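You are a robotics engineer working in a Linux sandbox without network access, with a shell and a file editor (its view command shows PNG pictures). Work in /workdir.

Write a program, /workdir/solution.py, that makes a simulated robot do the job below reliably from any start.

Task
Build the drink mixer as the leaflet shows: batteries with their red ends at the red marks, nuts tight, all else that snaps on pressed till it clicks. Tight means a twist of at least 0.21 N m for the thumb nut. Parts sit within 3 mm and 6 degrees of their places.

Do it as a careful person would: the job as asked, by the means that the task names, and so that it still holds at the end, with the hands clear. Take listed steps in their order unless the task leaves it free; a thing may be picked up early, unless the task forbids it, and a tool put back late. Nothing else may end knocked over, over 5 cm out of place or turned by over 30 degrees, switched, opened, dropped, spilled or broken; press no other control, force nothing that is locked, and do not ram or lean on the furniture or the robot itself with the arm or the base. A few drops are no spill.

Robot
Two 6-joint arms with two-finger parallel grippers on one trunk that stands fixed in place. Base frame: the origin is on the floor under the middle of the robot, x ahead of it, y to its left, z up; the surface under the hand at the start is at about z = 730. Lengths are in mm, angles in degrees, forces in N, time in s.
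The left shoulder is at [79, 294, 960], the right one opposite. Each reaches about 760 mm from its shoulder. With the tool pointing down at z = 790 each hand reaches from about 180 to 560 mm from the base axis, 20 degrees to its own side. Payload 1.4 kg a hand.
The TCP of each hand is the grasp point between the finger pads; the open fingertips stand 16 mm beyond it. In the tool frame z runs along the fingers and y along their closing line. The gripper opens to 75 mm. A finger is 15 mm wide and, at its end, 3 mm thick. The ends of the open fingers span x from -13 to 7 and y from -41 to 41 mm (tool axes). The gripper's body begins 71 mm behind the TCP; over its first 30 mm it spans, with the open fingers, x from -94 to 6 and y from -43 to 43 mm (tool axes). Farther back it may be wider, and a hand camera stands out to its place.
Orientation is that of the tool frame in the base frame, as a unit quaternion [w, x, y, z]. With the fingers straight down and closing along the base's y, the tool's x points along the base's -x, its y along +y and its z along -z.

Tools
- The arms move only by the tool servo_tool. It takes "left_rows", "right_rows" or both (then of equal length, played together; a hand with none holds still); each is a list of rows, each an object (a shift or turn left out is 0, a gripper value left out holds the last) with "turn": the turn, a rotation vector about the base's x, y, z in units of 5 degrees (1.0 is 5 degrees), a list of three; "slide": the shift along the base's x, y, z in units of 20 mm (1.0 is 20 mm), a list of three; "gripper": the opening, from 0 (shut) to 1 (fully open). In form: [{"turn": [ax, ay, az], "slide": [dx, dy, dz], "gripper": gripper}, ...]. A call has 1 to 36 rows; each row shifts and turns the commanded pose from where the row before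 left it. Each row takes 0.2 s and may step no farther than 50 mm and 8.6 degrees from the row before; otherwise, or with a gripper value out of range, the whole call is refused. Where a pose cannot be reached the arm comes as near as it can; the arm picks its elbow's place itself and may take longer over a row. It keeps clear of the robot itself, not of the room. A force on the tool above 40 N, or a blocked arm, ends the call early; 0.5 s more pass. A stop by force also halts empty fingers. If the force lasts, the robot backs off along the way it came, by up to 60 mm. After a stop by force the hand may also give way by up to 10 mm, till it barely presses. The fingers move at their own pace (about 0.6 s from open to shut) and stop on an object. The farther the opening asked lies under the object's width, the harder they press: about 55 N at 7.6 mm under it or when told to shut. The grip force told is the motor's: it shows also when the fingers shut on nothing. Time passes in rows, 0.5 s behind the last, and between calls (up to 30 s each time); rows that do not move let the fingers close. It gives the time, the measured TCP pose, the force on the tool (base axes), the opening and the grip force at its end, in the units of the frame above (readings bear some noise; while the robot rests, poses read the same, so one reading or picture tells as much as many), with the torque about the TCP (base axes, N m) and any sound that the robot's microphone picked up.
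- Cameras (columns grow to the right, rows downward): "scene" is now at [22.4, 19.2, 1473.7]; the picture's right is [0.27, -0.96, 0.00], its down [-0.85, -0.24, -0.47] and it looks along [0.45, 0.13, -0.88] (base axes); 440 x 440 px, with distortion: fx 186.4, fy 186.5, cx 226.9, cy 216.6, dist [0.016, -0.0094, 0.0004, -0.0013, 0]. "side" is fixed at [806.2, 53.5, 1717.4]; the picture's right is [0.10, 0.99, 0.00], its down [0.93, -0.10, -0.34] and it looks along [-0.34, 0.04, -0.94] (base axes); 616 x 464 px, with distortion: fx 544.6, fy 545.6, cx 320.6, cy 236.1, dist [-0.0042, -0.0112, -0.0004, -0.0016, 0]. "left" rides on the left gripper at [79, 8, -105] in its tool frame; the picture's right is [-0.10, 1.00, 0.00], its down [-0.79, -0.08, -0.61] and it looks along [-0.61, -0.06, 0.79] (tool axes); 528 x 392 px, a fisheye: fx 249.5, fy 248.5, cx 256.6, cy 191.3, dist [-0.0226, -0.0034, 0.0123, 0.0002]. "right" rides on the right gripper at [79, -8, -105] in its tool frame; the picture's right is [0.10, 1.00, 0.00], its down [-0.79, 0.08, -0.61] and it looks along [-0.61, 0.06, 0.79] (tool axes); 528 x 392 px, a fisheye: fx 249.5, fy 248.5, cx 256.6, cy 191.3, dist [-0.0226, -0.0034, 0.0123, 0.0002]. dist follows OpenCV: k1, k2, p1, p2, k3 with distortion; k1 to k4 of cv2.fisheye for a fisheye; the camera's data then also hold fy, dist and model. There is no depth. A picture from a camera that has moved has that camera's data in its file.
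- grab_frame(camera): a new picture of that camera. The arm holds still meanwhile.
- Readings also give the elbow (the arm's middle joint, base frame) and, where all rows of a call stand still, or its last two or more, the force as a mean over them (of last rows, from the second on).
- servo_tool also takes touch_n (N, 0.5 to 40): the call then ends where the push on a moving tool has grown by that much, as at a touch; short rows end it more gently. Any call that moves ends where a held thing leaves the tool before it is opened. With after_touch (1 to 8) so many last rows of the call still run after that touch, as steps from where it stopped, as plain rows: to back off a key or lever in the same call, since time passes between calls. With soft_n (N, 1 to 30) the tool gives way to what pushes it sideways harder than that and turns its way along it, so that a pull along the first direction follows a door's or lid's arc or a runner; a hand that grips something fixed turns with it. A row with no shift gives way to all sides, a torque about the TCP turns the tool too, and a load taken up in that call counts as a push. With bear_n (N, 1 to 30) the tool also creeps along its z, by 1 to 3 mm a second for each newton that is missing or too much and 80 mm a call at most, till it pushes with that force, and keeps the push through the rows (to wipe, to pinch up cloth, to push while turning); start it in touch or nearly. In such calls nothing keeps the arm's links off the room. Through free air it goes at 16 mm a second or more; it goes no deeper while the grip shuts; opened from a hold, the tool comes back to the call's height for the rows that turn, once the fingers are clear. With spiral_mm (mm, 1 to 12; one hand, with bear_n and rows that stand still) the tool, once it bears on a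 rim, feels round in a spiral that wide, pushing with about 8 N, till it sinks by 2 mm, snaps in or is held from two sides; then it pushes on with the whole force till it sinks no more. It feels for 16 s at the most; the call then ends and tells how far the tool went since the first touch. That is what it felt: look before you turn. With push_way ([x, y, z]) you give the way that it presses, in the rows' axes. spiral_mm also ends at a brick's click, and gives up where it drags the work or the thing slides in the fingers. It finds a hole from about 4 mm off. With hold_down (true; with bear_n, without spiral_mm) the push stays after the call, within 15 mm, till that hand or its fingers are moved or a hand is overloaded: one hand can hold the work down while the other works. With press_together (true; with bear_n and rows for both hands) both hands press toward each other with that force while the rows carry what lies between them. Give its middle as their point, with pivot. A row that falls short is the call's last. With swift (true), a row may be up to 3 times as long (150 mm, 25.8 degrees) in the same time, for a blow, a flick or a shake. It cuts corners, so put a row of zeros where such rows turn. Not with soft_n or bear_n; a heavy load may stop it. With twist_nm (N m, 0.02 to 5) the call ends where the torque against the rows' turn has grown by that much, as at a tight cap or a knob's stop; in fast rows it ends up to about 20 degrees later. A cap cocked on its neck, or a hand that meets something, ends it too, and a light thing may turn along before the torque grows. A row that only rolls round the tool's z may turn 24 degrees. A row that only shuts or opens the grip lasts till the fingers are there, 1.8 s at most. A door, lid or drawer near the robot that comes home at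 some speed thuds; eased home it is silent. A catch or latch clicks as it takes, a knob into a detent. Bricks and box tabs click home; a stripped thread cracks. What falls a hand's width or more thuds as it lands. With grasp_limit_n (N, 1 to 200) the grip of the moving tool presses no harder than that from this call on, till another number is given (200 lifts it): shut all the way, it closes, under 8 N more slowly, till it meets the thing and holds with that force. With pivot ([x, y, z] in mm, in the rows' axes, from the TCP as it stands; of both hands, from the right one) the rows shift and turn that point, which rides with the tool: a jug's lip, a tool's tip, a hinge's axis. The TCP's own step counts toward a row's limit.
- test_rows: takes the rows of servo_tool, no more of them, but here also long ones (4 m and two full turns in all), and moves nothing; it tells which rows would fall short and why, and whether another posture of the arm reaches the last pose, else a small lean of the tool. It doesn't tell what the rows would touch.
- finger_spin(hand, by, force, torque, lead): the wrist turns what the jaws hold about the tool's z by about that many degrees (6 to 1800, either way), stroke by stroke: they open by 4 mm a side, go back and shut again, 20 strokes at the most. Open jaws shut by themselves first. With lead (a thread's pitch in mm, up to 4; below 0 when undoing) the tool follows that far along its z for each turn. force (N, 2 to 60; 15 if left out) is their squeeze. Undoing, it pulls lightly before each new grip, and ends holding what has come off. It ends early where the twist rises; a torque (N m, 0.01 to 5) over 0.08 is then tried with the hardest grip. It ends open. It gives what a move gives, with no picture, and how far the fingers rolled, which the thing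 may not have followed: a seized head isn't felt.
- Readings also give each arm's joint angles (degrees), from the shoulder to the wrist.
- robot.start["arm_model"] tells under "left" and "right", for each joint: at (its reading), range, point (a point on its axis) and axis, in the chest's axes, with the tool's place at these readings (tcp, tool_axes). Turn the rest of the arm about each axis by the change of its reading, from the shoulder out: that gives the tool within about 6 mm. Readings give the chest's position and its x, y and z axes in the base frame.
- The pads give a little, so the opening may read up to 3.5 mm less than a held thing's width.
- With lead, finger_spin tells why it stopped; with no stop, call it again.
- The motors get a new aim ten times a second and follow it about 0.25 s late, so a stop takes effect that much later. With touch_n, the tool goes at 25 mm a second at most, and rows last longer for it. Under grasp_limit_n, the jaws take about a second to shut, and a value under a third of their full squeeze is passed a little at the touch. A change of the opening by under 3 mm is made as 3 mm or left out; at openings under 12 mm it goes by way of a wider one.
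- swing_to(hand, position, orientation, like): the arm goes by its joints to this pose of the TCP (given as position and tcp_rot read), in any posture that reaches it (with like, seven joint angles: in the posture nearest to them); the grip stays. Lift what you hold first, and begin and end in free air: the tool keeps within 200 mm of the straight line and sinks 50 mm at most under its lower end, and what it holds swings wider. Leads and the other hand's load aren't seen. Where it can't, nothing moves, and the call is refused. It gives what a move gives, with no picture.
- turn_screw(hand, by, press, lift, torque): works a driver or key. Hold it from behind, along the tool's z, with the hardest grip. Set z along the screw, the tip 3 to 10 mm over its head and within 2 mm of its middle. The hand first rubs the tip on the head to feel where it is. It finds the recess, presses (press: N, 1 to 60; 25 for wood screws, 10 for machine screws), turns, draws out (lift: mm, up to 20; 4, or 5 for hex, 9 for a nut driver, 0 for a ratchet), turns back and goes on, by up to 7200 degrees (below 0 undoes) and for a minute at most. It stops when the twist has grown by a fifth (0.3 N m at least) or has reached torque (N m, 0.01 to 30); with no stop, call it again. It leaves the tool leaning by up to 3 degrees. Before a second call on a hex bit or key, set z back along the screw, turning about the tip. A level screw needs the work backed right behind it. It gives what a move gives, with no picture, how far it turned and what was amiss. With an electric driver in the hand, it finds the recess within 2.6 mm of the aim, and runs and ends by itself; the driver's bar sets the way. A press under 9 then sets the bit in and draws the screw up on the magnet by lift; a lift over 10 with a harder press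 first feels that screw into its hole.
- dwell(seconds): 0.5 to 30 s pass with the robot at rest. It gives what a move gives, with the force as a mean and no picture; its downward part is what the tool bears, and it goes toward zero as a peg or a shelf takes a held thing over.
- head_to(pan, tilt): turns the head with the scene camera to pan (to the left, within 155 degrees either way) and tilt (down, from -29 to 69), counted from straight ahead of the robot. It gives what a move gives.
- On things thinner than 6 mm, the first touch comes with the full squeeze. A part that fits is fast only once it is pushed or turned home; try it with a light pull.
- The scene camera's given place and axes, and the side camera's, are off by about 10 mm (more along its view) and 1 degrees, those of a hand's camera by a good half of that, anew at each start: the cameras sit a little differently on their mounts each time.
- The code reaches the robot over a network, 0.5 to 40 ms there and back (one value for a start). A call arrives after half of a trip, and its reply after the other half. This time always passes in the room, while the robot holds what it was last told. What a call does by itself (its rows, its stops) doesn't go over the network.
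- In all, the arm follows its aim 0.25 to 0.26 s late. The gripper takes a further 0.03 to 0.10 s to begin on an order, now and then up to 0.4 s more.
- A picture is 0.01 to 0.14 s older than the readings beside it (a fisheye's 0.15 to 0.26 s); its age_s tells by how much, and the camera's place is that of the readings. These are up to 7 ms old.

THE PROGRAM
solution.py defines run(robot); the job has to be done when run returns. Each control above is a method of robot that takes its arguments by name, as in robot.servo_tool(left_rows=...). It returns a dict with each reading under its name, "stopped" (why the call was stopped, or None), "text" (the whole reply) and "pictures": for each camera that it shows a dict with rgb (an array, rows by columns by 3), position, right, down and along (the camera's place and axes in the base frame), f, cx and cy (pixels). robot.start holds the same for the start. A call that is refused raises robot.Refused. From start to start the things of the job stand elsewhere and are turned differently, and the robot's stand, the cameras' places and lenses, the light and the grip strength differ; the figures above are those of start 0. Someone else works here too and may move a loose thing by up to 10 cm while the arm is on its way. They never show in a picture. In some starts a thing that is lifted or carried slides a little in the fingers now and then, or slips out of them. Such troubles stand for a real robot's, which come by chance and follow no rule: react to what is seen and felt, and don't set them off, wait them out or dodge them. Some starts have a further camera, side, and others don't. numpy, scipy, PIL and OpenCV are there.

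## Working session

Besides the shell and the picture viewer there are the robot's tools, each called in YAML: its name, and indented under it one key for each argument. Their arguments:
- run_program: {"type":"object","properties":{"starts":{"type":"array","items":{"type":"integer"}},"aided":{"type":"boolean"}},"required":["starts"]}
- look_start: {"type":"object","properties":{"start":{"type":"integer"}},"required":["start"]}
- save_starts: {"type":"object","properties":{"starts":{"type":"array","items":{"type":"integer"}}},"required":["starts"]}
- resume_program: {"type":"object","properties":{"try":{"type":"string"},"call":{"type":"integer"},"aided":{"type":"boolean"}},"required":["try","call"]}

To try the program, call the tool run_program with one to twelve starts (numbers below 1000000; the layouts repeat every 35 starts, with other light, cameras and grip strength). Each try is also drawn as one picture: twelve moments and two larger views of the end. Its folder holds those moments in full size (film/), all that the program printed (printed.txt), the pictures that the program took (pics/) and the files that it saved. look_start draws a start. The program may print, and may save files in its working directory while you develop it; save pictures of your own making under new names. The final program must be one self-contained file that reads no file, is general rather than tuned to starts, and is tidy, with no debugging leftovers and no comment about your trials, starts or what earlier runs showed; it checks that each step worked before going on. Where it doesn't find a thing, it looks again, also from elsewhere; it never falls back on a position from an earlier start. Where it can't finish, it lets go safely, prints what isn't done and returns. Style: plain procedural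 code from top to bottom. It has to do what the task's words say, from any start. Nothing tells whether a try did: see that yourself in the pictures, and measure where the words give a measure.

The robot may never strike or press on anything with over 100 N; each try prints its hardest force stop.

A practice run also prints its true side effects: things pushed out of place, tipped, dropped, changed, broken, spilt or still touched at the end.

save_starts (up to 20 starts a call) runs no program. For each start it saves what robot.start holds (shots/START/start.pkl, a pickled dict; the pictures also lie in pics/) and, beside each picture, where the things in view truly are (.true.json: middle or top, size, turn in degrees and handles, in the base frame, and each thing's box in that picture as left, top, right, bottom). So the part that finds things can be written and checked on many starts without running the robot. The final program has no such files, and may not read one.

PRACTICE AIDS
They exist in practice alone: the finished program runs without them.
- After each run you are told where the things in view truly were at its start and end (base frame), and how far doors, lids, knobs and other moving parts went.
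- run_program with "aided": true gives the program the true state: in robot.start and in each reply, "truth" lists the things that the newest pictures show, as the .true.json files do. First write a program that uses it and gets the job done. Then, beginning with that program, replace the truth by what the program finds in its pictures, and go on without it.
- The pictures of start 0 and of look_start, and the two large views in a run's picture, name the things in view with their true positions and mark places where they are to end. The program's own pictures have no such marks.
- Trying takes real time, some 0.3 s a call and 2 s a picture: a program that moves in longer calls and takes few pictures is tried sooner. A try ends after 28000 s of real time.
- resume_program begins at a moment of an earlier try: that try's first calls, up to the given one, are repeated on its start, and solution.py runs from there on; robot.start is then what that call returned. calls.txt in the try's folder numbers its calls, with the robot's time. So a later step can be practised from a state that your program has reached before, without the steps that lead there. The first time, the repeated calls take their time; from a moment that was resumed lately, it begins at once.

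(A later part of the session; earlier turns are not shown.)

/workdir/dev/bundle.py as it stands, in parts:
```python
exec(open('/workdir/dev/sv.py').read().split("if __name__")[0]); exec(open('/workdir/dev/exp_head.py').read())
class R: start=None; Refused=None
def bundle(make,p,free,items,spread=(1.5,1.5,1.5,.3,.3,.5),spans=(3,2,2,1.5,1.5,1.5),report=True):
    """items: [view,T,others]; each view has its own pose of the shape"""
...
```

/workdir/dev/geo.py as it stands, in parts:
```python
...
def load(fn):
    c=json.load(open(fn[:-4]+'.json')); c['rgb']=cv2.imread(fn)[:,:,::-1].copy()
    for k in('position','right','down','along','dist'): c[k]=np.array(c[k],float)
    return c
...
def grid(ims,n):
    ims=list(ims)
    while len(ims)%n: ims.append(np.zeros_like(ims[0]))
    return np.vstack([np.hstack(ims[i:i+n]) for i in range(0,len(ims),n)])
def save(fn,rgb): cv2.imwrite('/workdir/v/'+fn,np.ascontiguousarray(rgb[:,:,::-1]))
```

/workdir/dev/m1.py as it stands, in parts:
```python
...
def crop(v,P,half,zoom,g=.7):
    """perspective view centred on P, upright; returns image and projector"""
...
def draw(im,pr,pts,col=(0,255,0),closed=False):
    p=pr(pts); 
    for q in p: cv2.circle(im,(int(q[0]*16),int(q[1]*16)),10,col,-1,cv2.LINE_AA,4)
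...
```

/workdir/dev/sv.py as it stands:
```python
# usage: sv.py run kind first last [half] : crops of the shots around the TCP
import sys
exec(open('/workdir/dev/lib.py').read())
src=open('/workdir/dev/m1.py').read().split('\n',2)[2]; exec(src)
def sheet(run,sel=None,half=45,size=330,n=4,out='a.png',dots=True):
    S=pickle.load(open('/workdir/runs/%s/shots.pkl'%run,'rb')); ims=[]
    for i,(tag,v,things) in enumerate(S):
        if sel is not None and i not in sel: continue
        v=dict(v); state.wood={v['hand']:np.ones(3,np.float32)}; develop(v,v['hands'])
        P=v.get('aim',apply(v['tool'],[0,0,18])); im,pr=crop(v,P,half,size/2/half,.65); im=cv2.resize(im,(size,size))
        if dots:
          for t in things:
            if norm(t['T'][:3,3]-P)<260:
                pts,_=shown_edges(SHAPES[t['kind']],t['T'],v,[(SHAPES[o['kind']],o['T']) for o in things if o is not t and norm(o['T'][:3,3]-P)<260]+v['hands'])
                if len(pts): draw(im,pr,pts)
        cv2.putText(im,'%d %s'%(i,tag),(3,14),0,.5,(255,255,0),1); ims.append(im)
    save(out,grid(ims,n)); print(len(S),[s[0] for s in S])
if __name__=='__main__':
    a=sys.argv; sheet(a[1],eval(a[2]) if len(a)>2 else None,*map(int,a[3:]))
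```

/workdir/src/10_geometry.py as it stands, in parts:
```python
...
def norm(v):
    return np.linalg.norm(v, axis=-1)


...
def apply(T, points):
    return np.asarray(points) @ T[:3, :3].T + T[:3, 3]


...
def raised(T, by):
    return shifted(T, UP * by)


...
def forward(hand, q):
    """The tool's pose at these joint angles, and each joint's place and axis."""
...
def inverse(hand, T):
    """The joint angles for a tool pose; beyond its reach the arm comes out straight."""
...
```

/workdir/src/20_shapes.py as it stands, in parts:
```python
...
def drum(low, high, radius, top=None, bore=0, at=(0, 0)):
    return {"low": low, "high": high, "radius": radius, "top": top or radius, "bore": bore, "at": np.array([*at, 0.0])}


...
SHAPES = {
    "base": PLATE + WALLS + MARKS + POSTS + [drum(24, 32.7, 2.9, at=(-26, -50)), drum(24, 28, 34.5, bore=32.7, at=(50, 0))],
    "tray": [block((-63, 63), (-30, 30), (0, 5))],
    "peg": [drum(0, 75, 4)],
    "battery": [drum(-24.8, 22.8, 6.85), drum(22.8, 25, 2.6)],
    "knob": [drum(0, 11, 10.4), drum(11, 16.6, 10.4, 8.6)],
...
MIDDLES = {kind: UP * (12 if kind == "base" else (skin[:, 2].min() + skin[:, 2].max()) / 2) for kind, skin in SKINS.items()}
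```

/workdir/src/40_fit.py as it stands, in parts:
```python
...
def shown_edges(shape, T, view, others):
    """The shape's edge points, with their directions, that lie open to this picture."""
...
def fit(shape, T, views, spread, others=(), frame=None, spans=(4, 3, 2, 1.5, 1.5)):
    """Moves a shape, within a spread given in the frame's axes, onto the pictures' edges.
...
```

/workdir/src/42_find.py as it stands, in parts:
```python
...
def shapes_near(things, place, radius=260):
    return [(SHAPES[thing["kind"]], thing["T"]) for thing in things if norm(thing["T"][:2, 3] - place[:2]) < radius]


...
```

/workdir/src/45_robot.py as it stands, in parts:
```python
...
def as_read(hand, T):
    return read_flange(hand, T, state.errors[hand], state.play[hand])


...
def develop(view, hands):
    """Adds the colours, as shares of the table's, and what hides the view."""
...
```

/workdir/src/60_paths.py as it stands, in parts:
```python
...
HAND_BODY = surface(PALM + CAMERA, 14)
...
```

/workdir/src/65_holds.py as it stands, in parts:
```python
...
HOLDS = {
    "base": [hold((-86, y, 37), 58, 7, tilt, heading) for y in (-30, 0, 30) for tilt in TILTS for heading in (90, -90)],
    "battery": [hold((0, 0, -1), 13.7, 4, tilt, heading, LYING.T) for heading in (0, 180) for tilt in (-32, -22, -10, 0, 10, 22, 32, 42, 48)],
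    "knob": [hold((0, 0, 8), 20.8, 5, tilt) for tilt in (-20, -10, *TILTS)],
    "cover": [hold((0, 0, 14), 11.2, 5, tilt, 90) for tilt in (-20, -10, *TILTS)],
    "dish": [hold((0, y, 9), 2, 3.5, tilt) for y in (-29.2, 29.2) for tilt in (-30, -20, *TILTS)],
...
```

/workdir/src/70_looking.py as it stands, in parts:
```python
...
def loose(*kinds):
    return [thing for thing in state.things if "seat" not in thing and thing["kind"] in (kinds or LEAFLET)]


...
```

```bash
cd /workdir && awk '$1>=238 && $1<=270' runs/025_start2/trace.txt | grep -v found | cut -c1-170| sed 's/  */ /g'; echo; grep -E "TROUBLE|MOVE|JOB|BASE|!|shut|down|SITS" runs/025_start13/trace.txt | cut -c1-190 | sed 's/  */ /g'; grep -h "  fit" runs/025*/trace.txt | awk '{k=$3; m=$(NF-2); c=$NF; if(!(k in a)||m<a[k])a[k]=m; if(!(k in b)||c<b[k])b[k]=c} END{for(k in a)printf "%s m%s c%s; ",k,a[k],b[k]}'; echo; grep -h "  base" runs/025*/trace.txt | awk '{print $NF}' | sort | head -5 | xargs;  grep -h "in hand" runs/025*/trace.txt | sed 's/.*\] m//' | sort | head -8
```

```text
238 CK 238s cpu 106s
238 JOB battery [239.2 231.1] [-86. -14.] ('left', 5) tilt 22 -10 0 merit 40
242 fit battery [-1.1 0.1 0. ] [-0. 0. 0.2] m 0.65 c 0.33
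246 fit battery [-0.4 -0.1 -0.8] [-0.1 0.1 -0.2] m 0.51 c 0.57
254 fit battery [-0.4 -0.5 -0.7] [-0.4 0.3 -0.1] m 0.36 c 0.42
259 shut battery [-0.3 -5.9 0.7] [ 1.2 -0.1 -0.5] w 12.7
260 in hand [1.4 0.5 0.2] [ 0. -0.2 -0.6] m 0.35
263 in hand [-0. -0.4 0.5] [ 0. -0.3 0. ] m 0.49 0.22 0.24 0.10
269 in hand [-0. -0.4 -0.2] [-0. -0.9 0.1] m 0.40 0.39 0.18 0.10
269 base [-0.2 0. -0.5] [-0.1 0. -0. ] m 0.47

54 BASE [579.8 17. ] -91 strain 184 cost 110 (array([459.8, 17. ]), -91)
54 MOVE cover [410. 103.4] to [300. 105.] ('left', 2) tilt 0 merit 59
68 shut cover [-0.4 0.4 -0.8] [-0.1 -0. -0.1] w 10.9
86 MOVE battery [415.3 13. ] to [300. -70.] ('left', 4) tilt 10 merit 48
100 shut battery [0.7 1.1 0.1] [ 0. 0.1 -0.1] w 12.6
117 MOVE whisk [456.3 -67.3] to [ 265. -140.] ('right', 0) tilt 0 merit 55
135 shut whisk [0.5 0. 0.1] [-0.1 -0.2 0. ] w 28.3
173 shut base [-0.5 -0.2 -0.4] [ 0.3 0.2 -0. ] w 58.4
182 JOB battery [372.4 200.5] [-86. 42.] ('left', 12) tilt 0 0 0 merit 40
196 shut battery [0.2 0.2 0.4] [-0.1 0. 0. ] w 12.8
254 down 3.3 [3.6 0.8 3.3] [ 0. -0.3 -0.1] F[1.4 0. 2.1]
255 ! heard: snap
260 SITS battery [-0.4 0.3 0.1] [ 0. 0.2 -0.8] m 0.37 0.43 c 1.06
260 JOB battery [497.9 354.2] [-86. -42.] ('left', 12) tilt 0 0 0 merit 35
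280 shut battery [0.1 0.1 1.6] [ 0.1 -0.5 -0.3] w 12.8
304 down 3.8 [ 0.9 -0.1 3.8] [ 0.2 -0.2 -0. ] F[-0.7 0.4 5.4]
305 ! heard: snap
310 SITS battery [0.2 0. 0.1] [ 0. 0.2 -0.1] m 0.47 0.47 c 1.00
310 JOB battery [301.8 -67.1] [-86. 14.] ('left', 4) tilt 10 -10 0 merit 35
336 shut battery [ 0.3 -5.1 2. ] [ 1.4 -0.3 -0.3] w 12.8
373 down 14.1 [-0.8 0. 14.1] [0. 0.3 0. ] F[-3.1 6.1 5.1]
410 TROUBLE the hand is held back @ fit_next mount <genexpr> insert enter <genexpr> touch settle
482 JOB battery [298.1 -67.6] [-86. -14.] ('left', 5) tilt 22 0 0 merit 44
497 shut battery [ 1.1 -0. 0.5] [ 0.1 -0.3 0.2] w 12.6
520 down 5.6 [-0.6 1.6 5.6] [ 0.3 -0. 0.1] F[1. 0.6 3.4]
521 ! heard: snap
526 SITS battery [ 1.2 -0.1 0.3] [-0. -0.2 -1.1] m 0.47 0.46 c 0.57
526 TROUBLE the battery cannot be reached @ fit_next move_away
battery m0.28 c0.19; cap m0.40 c0.30; dish m0.35 c0.26; nut m0.36 c0.81; motor m0.54 c0.96; beaker m0.29 c0.75; ring m0.51 c0.82; bridge m0.55 c0.55; knob m0.33 c0.93; whisk m0.57 c0.73; cover m0.44 c0.95; sleeve m0.45 c0.75; 
0.32 0.34 0.34 0.35 0.39
 0.08
 0.20 0.15 0.14 0.14
 0.20 0.22 0.20 0.08
 0.21
 0.22 0.18 0.12 0.13
 0.24 0.18 0.07 0.03
 0.25 0.19 0.20 0.16
 0.27 0.23 0.14 0.18
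```

```bash
cd /workdir && cat > dev/lk.py <<'E'
# usage: lk.py RUN first last [half size ncol] : crops of the looks between these call numbers
exec(open('/workdir/dev/sv.py').read().split("def sheet")[0])
def load_state(run,n=9999):
    f=[f for f in sorted(glob.glob('/workdir/runs/%s/ck/[0-9]*.pkl'%run)) if int(f[-8:-4])<=n][-1]; vars(state).update(pickle.load(open(f,'rb'))); return int(f[-8:-4])
def looks(run,a,b):
    for f in sorted(glob.glob('/workdir/runs/%s/looks/*.pkl'%run)):
        if a<=int(f[-8:-4])<=b:
            n,v,things=pickle.load(open(f,'rb')); yield n,develop(v,v['hands']),things
def tile(n,v,things,half=45,size=330,dots=True):
    P=apply(v['tool'],[0,0,18]); im,pr=crop(v,P,half,size/2/half,.65); im=cv2.resize(im,(size,size))
    for t in things:
        if dots and norm(t['T'][:3,3]-P)<260:
            pts,_=shown_edges(SHAPES[t['kind']],t['T'],v,[(SHAPES[o['kind']],o['T']) for o in things if o is not t and norm(o['T'][:3,3]-P)<260]+v['hands'][:2])
            if len(pts): draw(im,pr,pts)
    cv2.putText(im,str(n),(3,14),0,.5,(255,255,0),1); return im
trace=print
if __name__=='__main__':
    a=sys.argv; run=a[1]; load_state(run); x=list(map(int,a[4:]))+[45,330,4][len(a)-4:]
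    save('a.png',grid([tile(*l,x[0],x[1]) for l in looks(run,int(a[2]),int(a[3]))][:16],x[2]))
E
cat > dev/t.py <<'E'
exec(open('/workdir/dev/lk.py').read().split("if __name__=='__main__':\n    a=")[0])
load_state('025_start2',176)
th=[t for t in loose('battery') if abs(t['T'][0,3]-271)<5][0]; G=th['T']@HOLDS['battery'][12]['G']
for up in (45,22):
    T=as_read('left',raised(G,up)); q=inverse('left',T); print(T[:3],q); P=apply(T,HAND_BODY); k=P[:,0].argmin(); print(P[k],HAND_BODY[k]); print(forward('left',q)[1])
load_state('025_start2',373)
th=loose('battery')[0]; G=th['T']@HOLDS['battery'][0]['G'];T=as_read('left',G);P=apply(T,HAND_BODY); print(T[:3]); print(P[P[:,2]<880][:,0].min(),P[P[:,0]<180][:,2].min())
E
python3 dev/t.py; python3 dev/lk.py 025_start13 311 410
```

```text
[[  0.94   0.34   0.01 265.6 ]
 [  0.34  -0.94  -0.06 -43.95]
 [ -0.01   0.06  -1.   799.68]] [ 65.17  34.55 102.28  39.94  89.43 -95.02]
[160.8  -28.85 898.48] [ -94.  -44. -101.]
[[  60.    300.    960.  ]
 [  68.4   281.85  960.  ]
 [ 131.27  145.98 1177.45]
 [ 220.03  -45.86 1039.81]
 [ 221.78  -49.64  965.93]
 [ 221.78  -49.64  965.93]]
[[  0.94   0.34   0.01 265.33]
 [  0.34  -0.94  -0.06 -44.47]
 [ -0.01   0.06  -1.   776.59]] [ 65.24  37.5  103.53  35.75  89.43 -94.95]
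[160.53 -29.37 875.4 ] [ -94.  -44. -101.]
[[  60.    300.    960.  ]
 [  68.38  281.84  960.  ]
 [ 135.69  135.91 1169.45]
 [ 219.77  -46.38 1016.73]
 [ 221.52  -50.16  942.84]
 [ 221.52  -50.16  942.84]]
[[ -0.85  -0.25  -0.47 209.46]
 [ -0.2    0.97  -0.15  21.79]
 [  0.49  -0.04  -0.87 749.68]]
170.19303084062727 875.5076937124596
```

View /workdir/v/a.png

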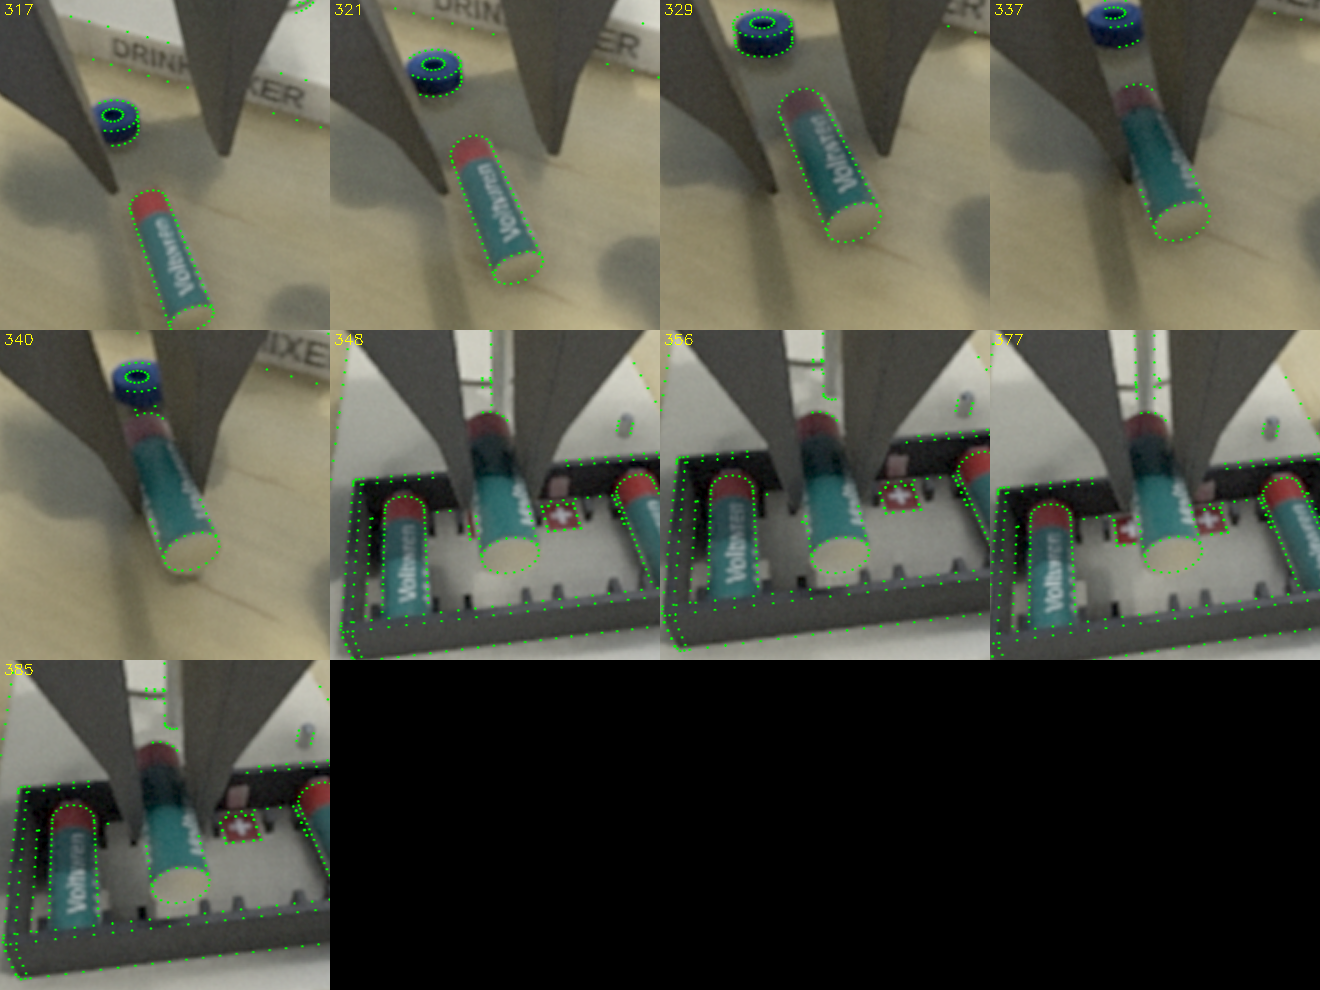

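```bash
cd /workdir && awk '$1>=196 && $1<=256 || $1>=336 && $1<=412 || $1>=497 && $1<=522' runs/025_start13/trace.txt | cut -c1-170| sed 's/  */ /g'; sed -n '400,410p' runs/025_start13/calls.txt | cut -c1-200
```

```text
196 shut battery [0.2 0.2 0.4] [-0.1 0. 0. ] w 12.8
197 in hand [-0.1 0.1 0. ] [-0. 0.1 -0.1] m 0.21
199 in hand [-0. -0.4 0. ] [0. 0.4 0.2] m 0.24 0.18 0.07 0.03
202 in hand [-0. -0.3 0.3] [-0. -0.3 0.1] m 0.27 0.23 0.14 0.18
202 base [-0.5 2. -1.3] [-0.1 0.3 0.4] m 0.57
205 in hand [-0. 0.1 0.1] [ 0. -0.3 -0.1] m 0.25 0.19 0.20 0.16
205 base [0.1 0.1 0. ] [ 0. -0.2 -0. ] m 0.53
215 touch (0, 0) -2.3 [ 0.1 -0.4 15.7] [-0.2 -0. -0.2] F[-0.2 0.7 4.1]
232 touch (2.5, 0) -2.4 [-2.9 -0. 15.6] [0. 0. 0.] F[-2.4 0.7 5. ]
248 touch (-2.5, 0) -10.5 [ 2.9 -1.6 7.5] [-0.4 -0.3 0. ] F[-1.5 -0.6 -0.5]
254 down 3.3 [3.6 0.8 3.3] [ 0. -0.3 -0.1] F[1.4 0. 2.1]
255 ! heard: snap
255 press 9 [ 2.3 -0.3 -2.3] [-0.1 0.1 -0.1] F[-1.3 0.5 5.7]
336 shut battery [ 0.3 -5.1 2. ] [ 1.4 -0.3 -0.3] w 12.8
337 in hand [ 0.1 -0.7 0.1] [-0. -0.1 0.1] m 0.29
340 in hand [-0. -0. 0.2] [ 0. -0.5 -0.1] m 0.33 0.34 0.20 0.16
348 in hand [-0. 0.1 -0.1] [0. 0.6 0.1] m 0.36 0.33 0.18 0.14
348 base [ 0.9 -0.9 -0.2] [-0.4 0. -0. ] m 0.52
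356 in hand [-0. 0. 0.] [0. 0.1 0. ] m 0.43 0.36 0.21 0.19
356 base [-0.3 -0.7 0.4] [ 0.2 -0. -0.1] m 0.34
373 touch (0, 0) -3.9 [-0.8 0. 14.1] [0. 0.3 0. ] F[-3.1 6.1 5.1]
373 down 14.1 [-0.8 0. 14.1] [0. 0.3 0. ] F[-3.1 6.1 5.1]
377 in hand [-0. -0.3 -0. ] [-0. 0.2 0.1] m 0.42 0.38 0.14 0.15
377 base [-0.1 -1. 0.2] [-0.2 -0. -0. ] m 0.52
385 in hand [-0. 0.2 0.1] [ 0. -0.1 -0.1] m 0.43 0.34 0.21 0.19
385 base [-0.3 -0.2 -0. ] [-0.1 0.1 -0. ] m 0.49
401 touch (0, 0) -3.3 [-0.2 0.1 14.7] [-0.1 0.1 0. ] F[1.4 5.7 5.7]
410 TROUBLE the hand is held back @ fit_next mount <genexpr> insert enter <genexpr> touch settle
497 shut battery [ 1.1 -0. 0.5] [ 0.1 -0.3 0.2] w 12.6
498 in hand [0.4 0.3 0.1] [ 0. -0.1 -0. ] m 0.49
500 in hand [ 0. -0.1 0.1] [ 0. -0.1 0.1] m 0.47 0.22 0.16 0.06
503 in hand [-0. -0. 0.] [-0. 0.2 -0.1] m 0.54 0.31 0.24 0.21
503 base [ 0.1 -0.4 -0.4] [ 0. 0. -0.] m 0.47
506 in hand [-0. -0.1 0. ] [-0. 0.2 0.1] m 0.50 0.39 0.21 0.12
506 base [ 0.3 -0.2 0.2] [-0.1 -0.3 0.1] m 0.32
514 touch (0, 0) -8.2 [-0.6 -0.3 9.8] [-0.1 0. 0.1] F[-1.1 0.5 -0.3]
520 down 5.6 [-0.6 1.6 5.6] [ 0.3 -0. 0.1] F[1. 0.6 3.4]
521 ! heard: snap
521 press 9 [-1.8 1.2 1.4] [0.4 0.1 0.1] F[ 1.4 -0.7 7.3]
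400 493.9 s servo_tool
401 494.9 s servo_tool
402 495.8 s servo_tool
403 497.2 s servo_tool
404 498.1 s servo_tool
405 499.1 s servo_tool
406 500.0 s servo_tool
407 501.0 s servo_tool
408 502.1 s servo_tool
409 503.1 s servo_tool
410 504.0 s servo_tool
```

```bash
cd /workdir && cat > dev/t.py <<'E'
exec(open('/workdir/dev/lk.py').read().split("if __name__=='__main__':\n    a=")[0])
load_state('025_start13'); ims=[]
for l in list(looks('025_start13',190,205))[:4]: ims.append(tile(*l,32,330))
load_state('025_start2')
for l in list(looks('025_start2',890,925))[:3]: ims.append(tile(*l,70,330))
for l in list(looks('025_start2',886,889))[:1]: ims.append(tile(*l,70,330))
save('a.png',grid(ims,4))
E
python3 dev/t.py
```

```text
(no output)
```

View /workdir/v/a.png

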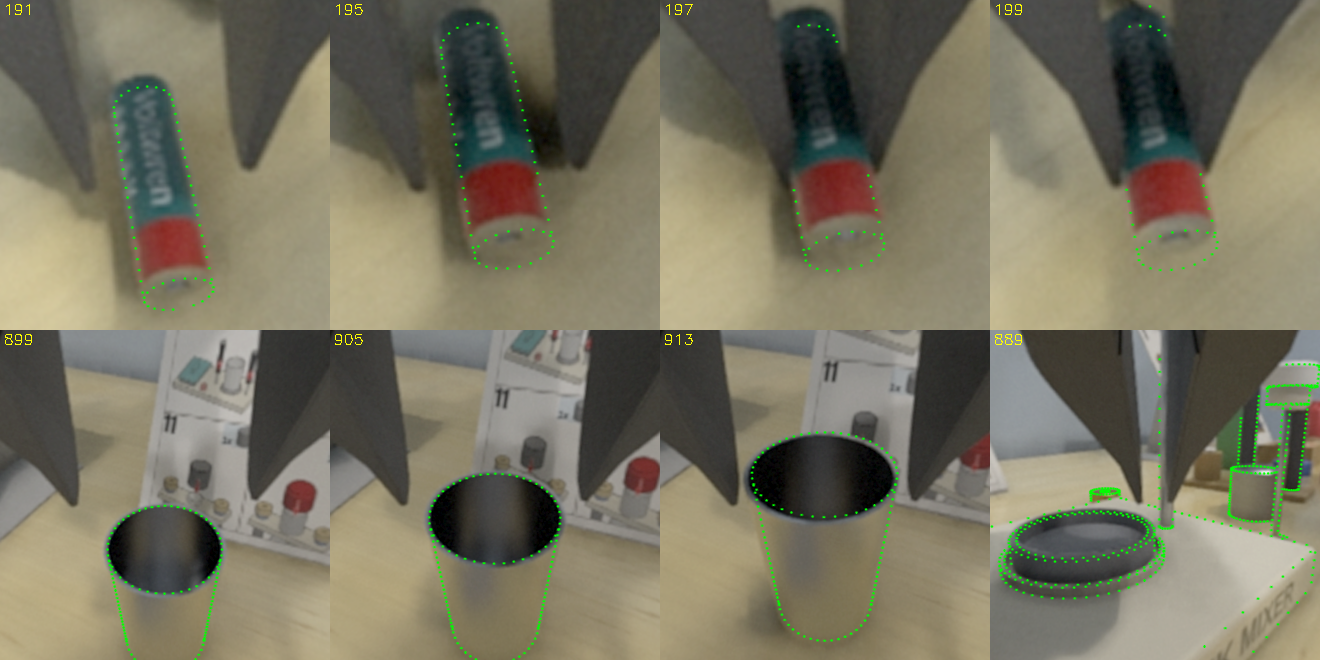

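```bash
cd /workdir && sed -n 20,41p dev/bundle.py; cat > dev/t.py <<'E'
exec(open('/workdir/dev/lk.py').read().split("if __name__=='__main__':\n    a=")[0]); exec(open('/workdir/dev/bundle.py').read().split('\n',1)[1])
def items_of(kind,runs,least=0):
    out=[]
    for run in runs:
        load_state(run)
        for n,v,things in looks(run,0,9999):
            P=apply(v['tool'],[0,0,10])
            for t in things:
                if t['kind']==kind and norm(apply(t['T'],MIDDLES[kind])-P)<75 and 'seat' not in t:
                    o=shapes_near([x for x in things if x is not t],P); w=dict(v,hands=v['hands'][:2])
                    T,m=fit(SHAPES[kind],t['T'],[w],[1,1,1,1,1,1],o)
                    if m>least: out.append([w,T,o])
    return out
R_=['025_start2','025_start13']
it=items_of('battery',R_,.45); print(len(it))
for mid in (10,12,14):
    print(bundle(lambda mid,high,r:[drum(-24.8,mid,r),drum(mid,high,r)],dict(mid=mid,high=22.8,r=6.85),['mid','high','r'],it[:40],report=False)[0])
it=items_of('beaker',R_); print(len(it))
print(bundle(lambda r0,r1,ri,h:[drum(1,h,r0,r1),drum(h-.1,h,ri)],dict(r0=26.3,r1=29.2,ri=27.8,h=89.8),['r0','r1','ri','h'],it,spread=(.7,.7,.4,.3,.3,.3),report=False)[0])
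E
python3 dev/t.py
```

```text
        st=np.zeros(n)
        for sc in (span,span/2,span/3,span/4):
            H=np.eye(n)*.5; g=np.zeros(n); keep=[]
            for d,m in zip(data,moved):
                if d is None: continue
                A,Bm,off,cl,x,_=d; w=cl/(1+((off-A@st-Bm@x)/sc)**2); C=np.linalg.inv((Bm.T*w)@Bm+S); AB=(A.T*w)@Bm; b=Bm.T@(w*off)-S@m
                H+=(A.T*w)@A-AB@C@AB.T; g+=A.T@(w*off)-AB@C@b; keep.append((d,C,AB,b))
            st=np.linalg.solve(H,g)
            for d,C,AB,b in keep: d[4]=C@(b-AB.T@st)
        for f,x in zip(free,st): p[f]+=x
        for d,m in zip(data,moved):
            if d is not None: m+=d[4]
    sd=np.sqrt(np.diag(np.linalg.inv(H))) if n else []
    ms=[np.mean(d[3]*np.exp(-((d[2]-d[0]@st-d[1]@d[4])/.8)**2)) if d is not None else 0 for d in data]
    if report: print({f:'%.2f(%.2f)'%(p[f],s) for f,s in zip(free,sd)},'match %.3f'%np.mean(ms))
    return p,[it[1]@step_pose(m) for it,m in zip(items,moved)],ms
def load_shots(runs,tags):
    out=[]
    for run in runs:
        for tag,v,things in pickle.load(open('/workdir/runs/%s/shots.pkl'%run,'rb')):
            if tag in tags and things: out.append((run,tag,develop(dict(v),v['hands']),things))
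    return out
45
{'mid': np.float64(12.33936714874891), 'high': np.float64(22.95233241897338), 'r': np.float64(6.86319384299665)}
{'mid': np.float64(12.341010737919913), 'high': np.float64(22.952468454726134), 'r': np.float64(6.863752834520698)}
{'mid': np.float64(12.333054140191706), 'high': np.float64(22.958148096215783), 'r': np.float64(6.8632501361951705)}
9
{'r0': np.float64(26.273419338456122), 'r1': np.float64(28.352184983618223), 'ri': np.float64(28.330844079644535), 'h': np.float64(89.88023491083888)}
```

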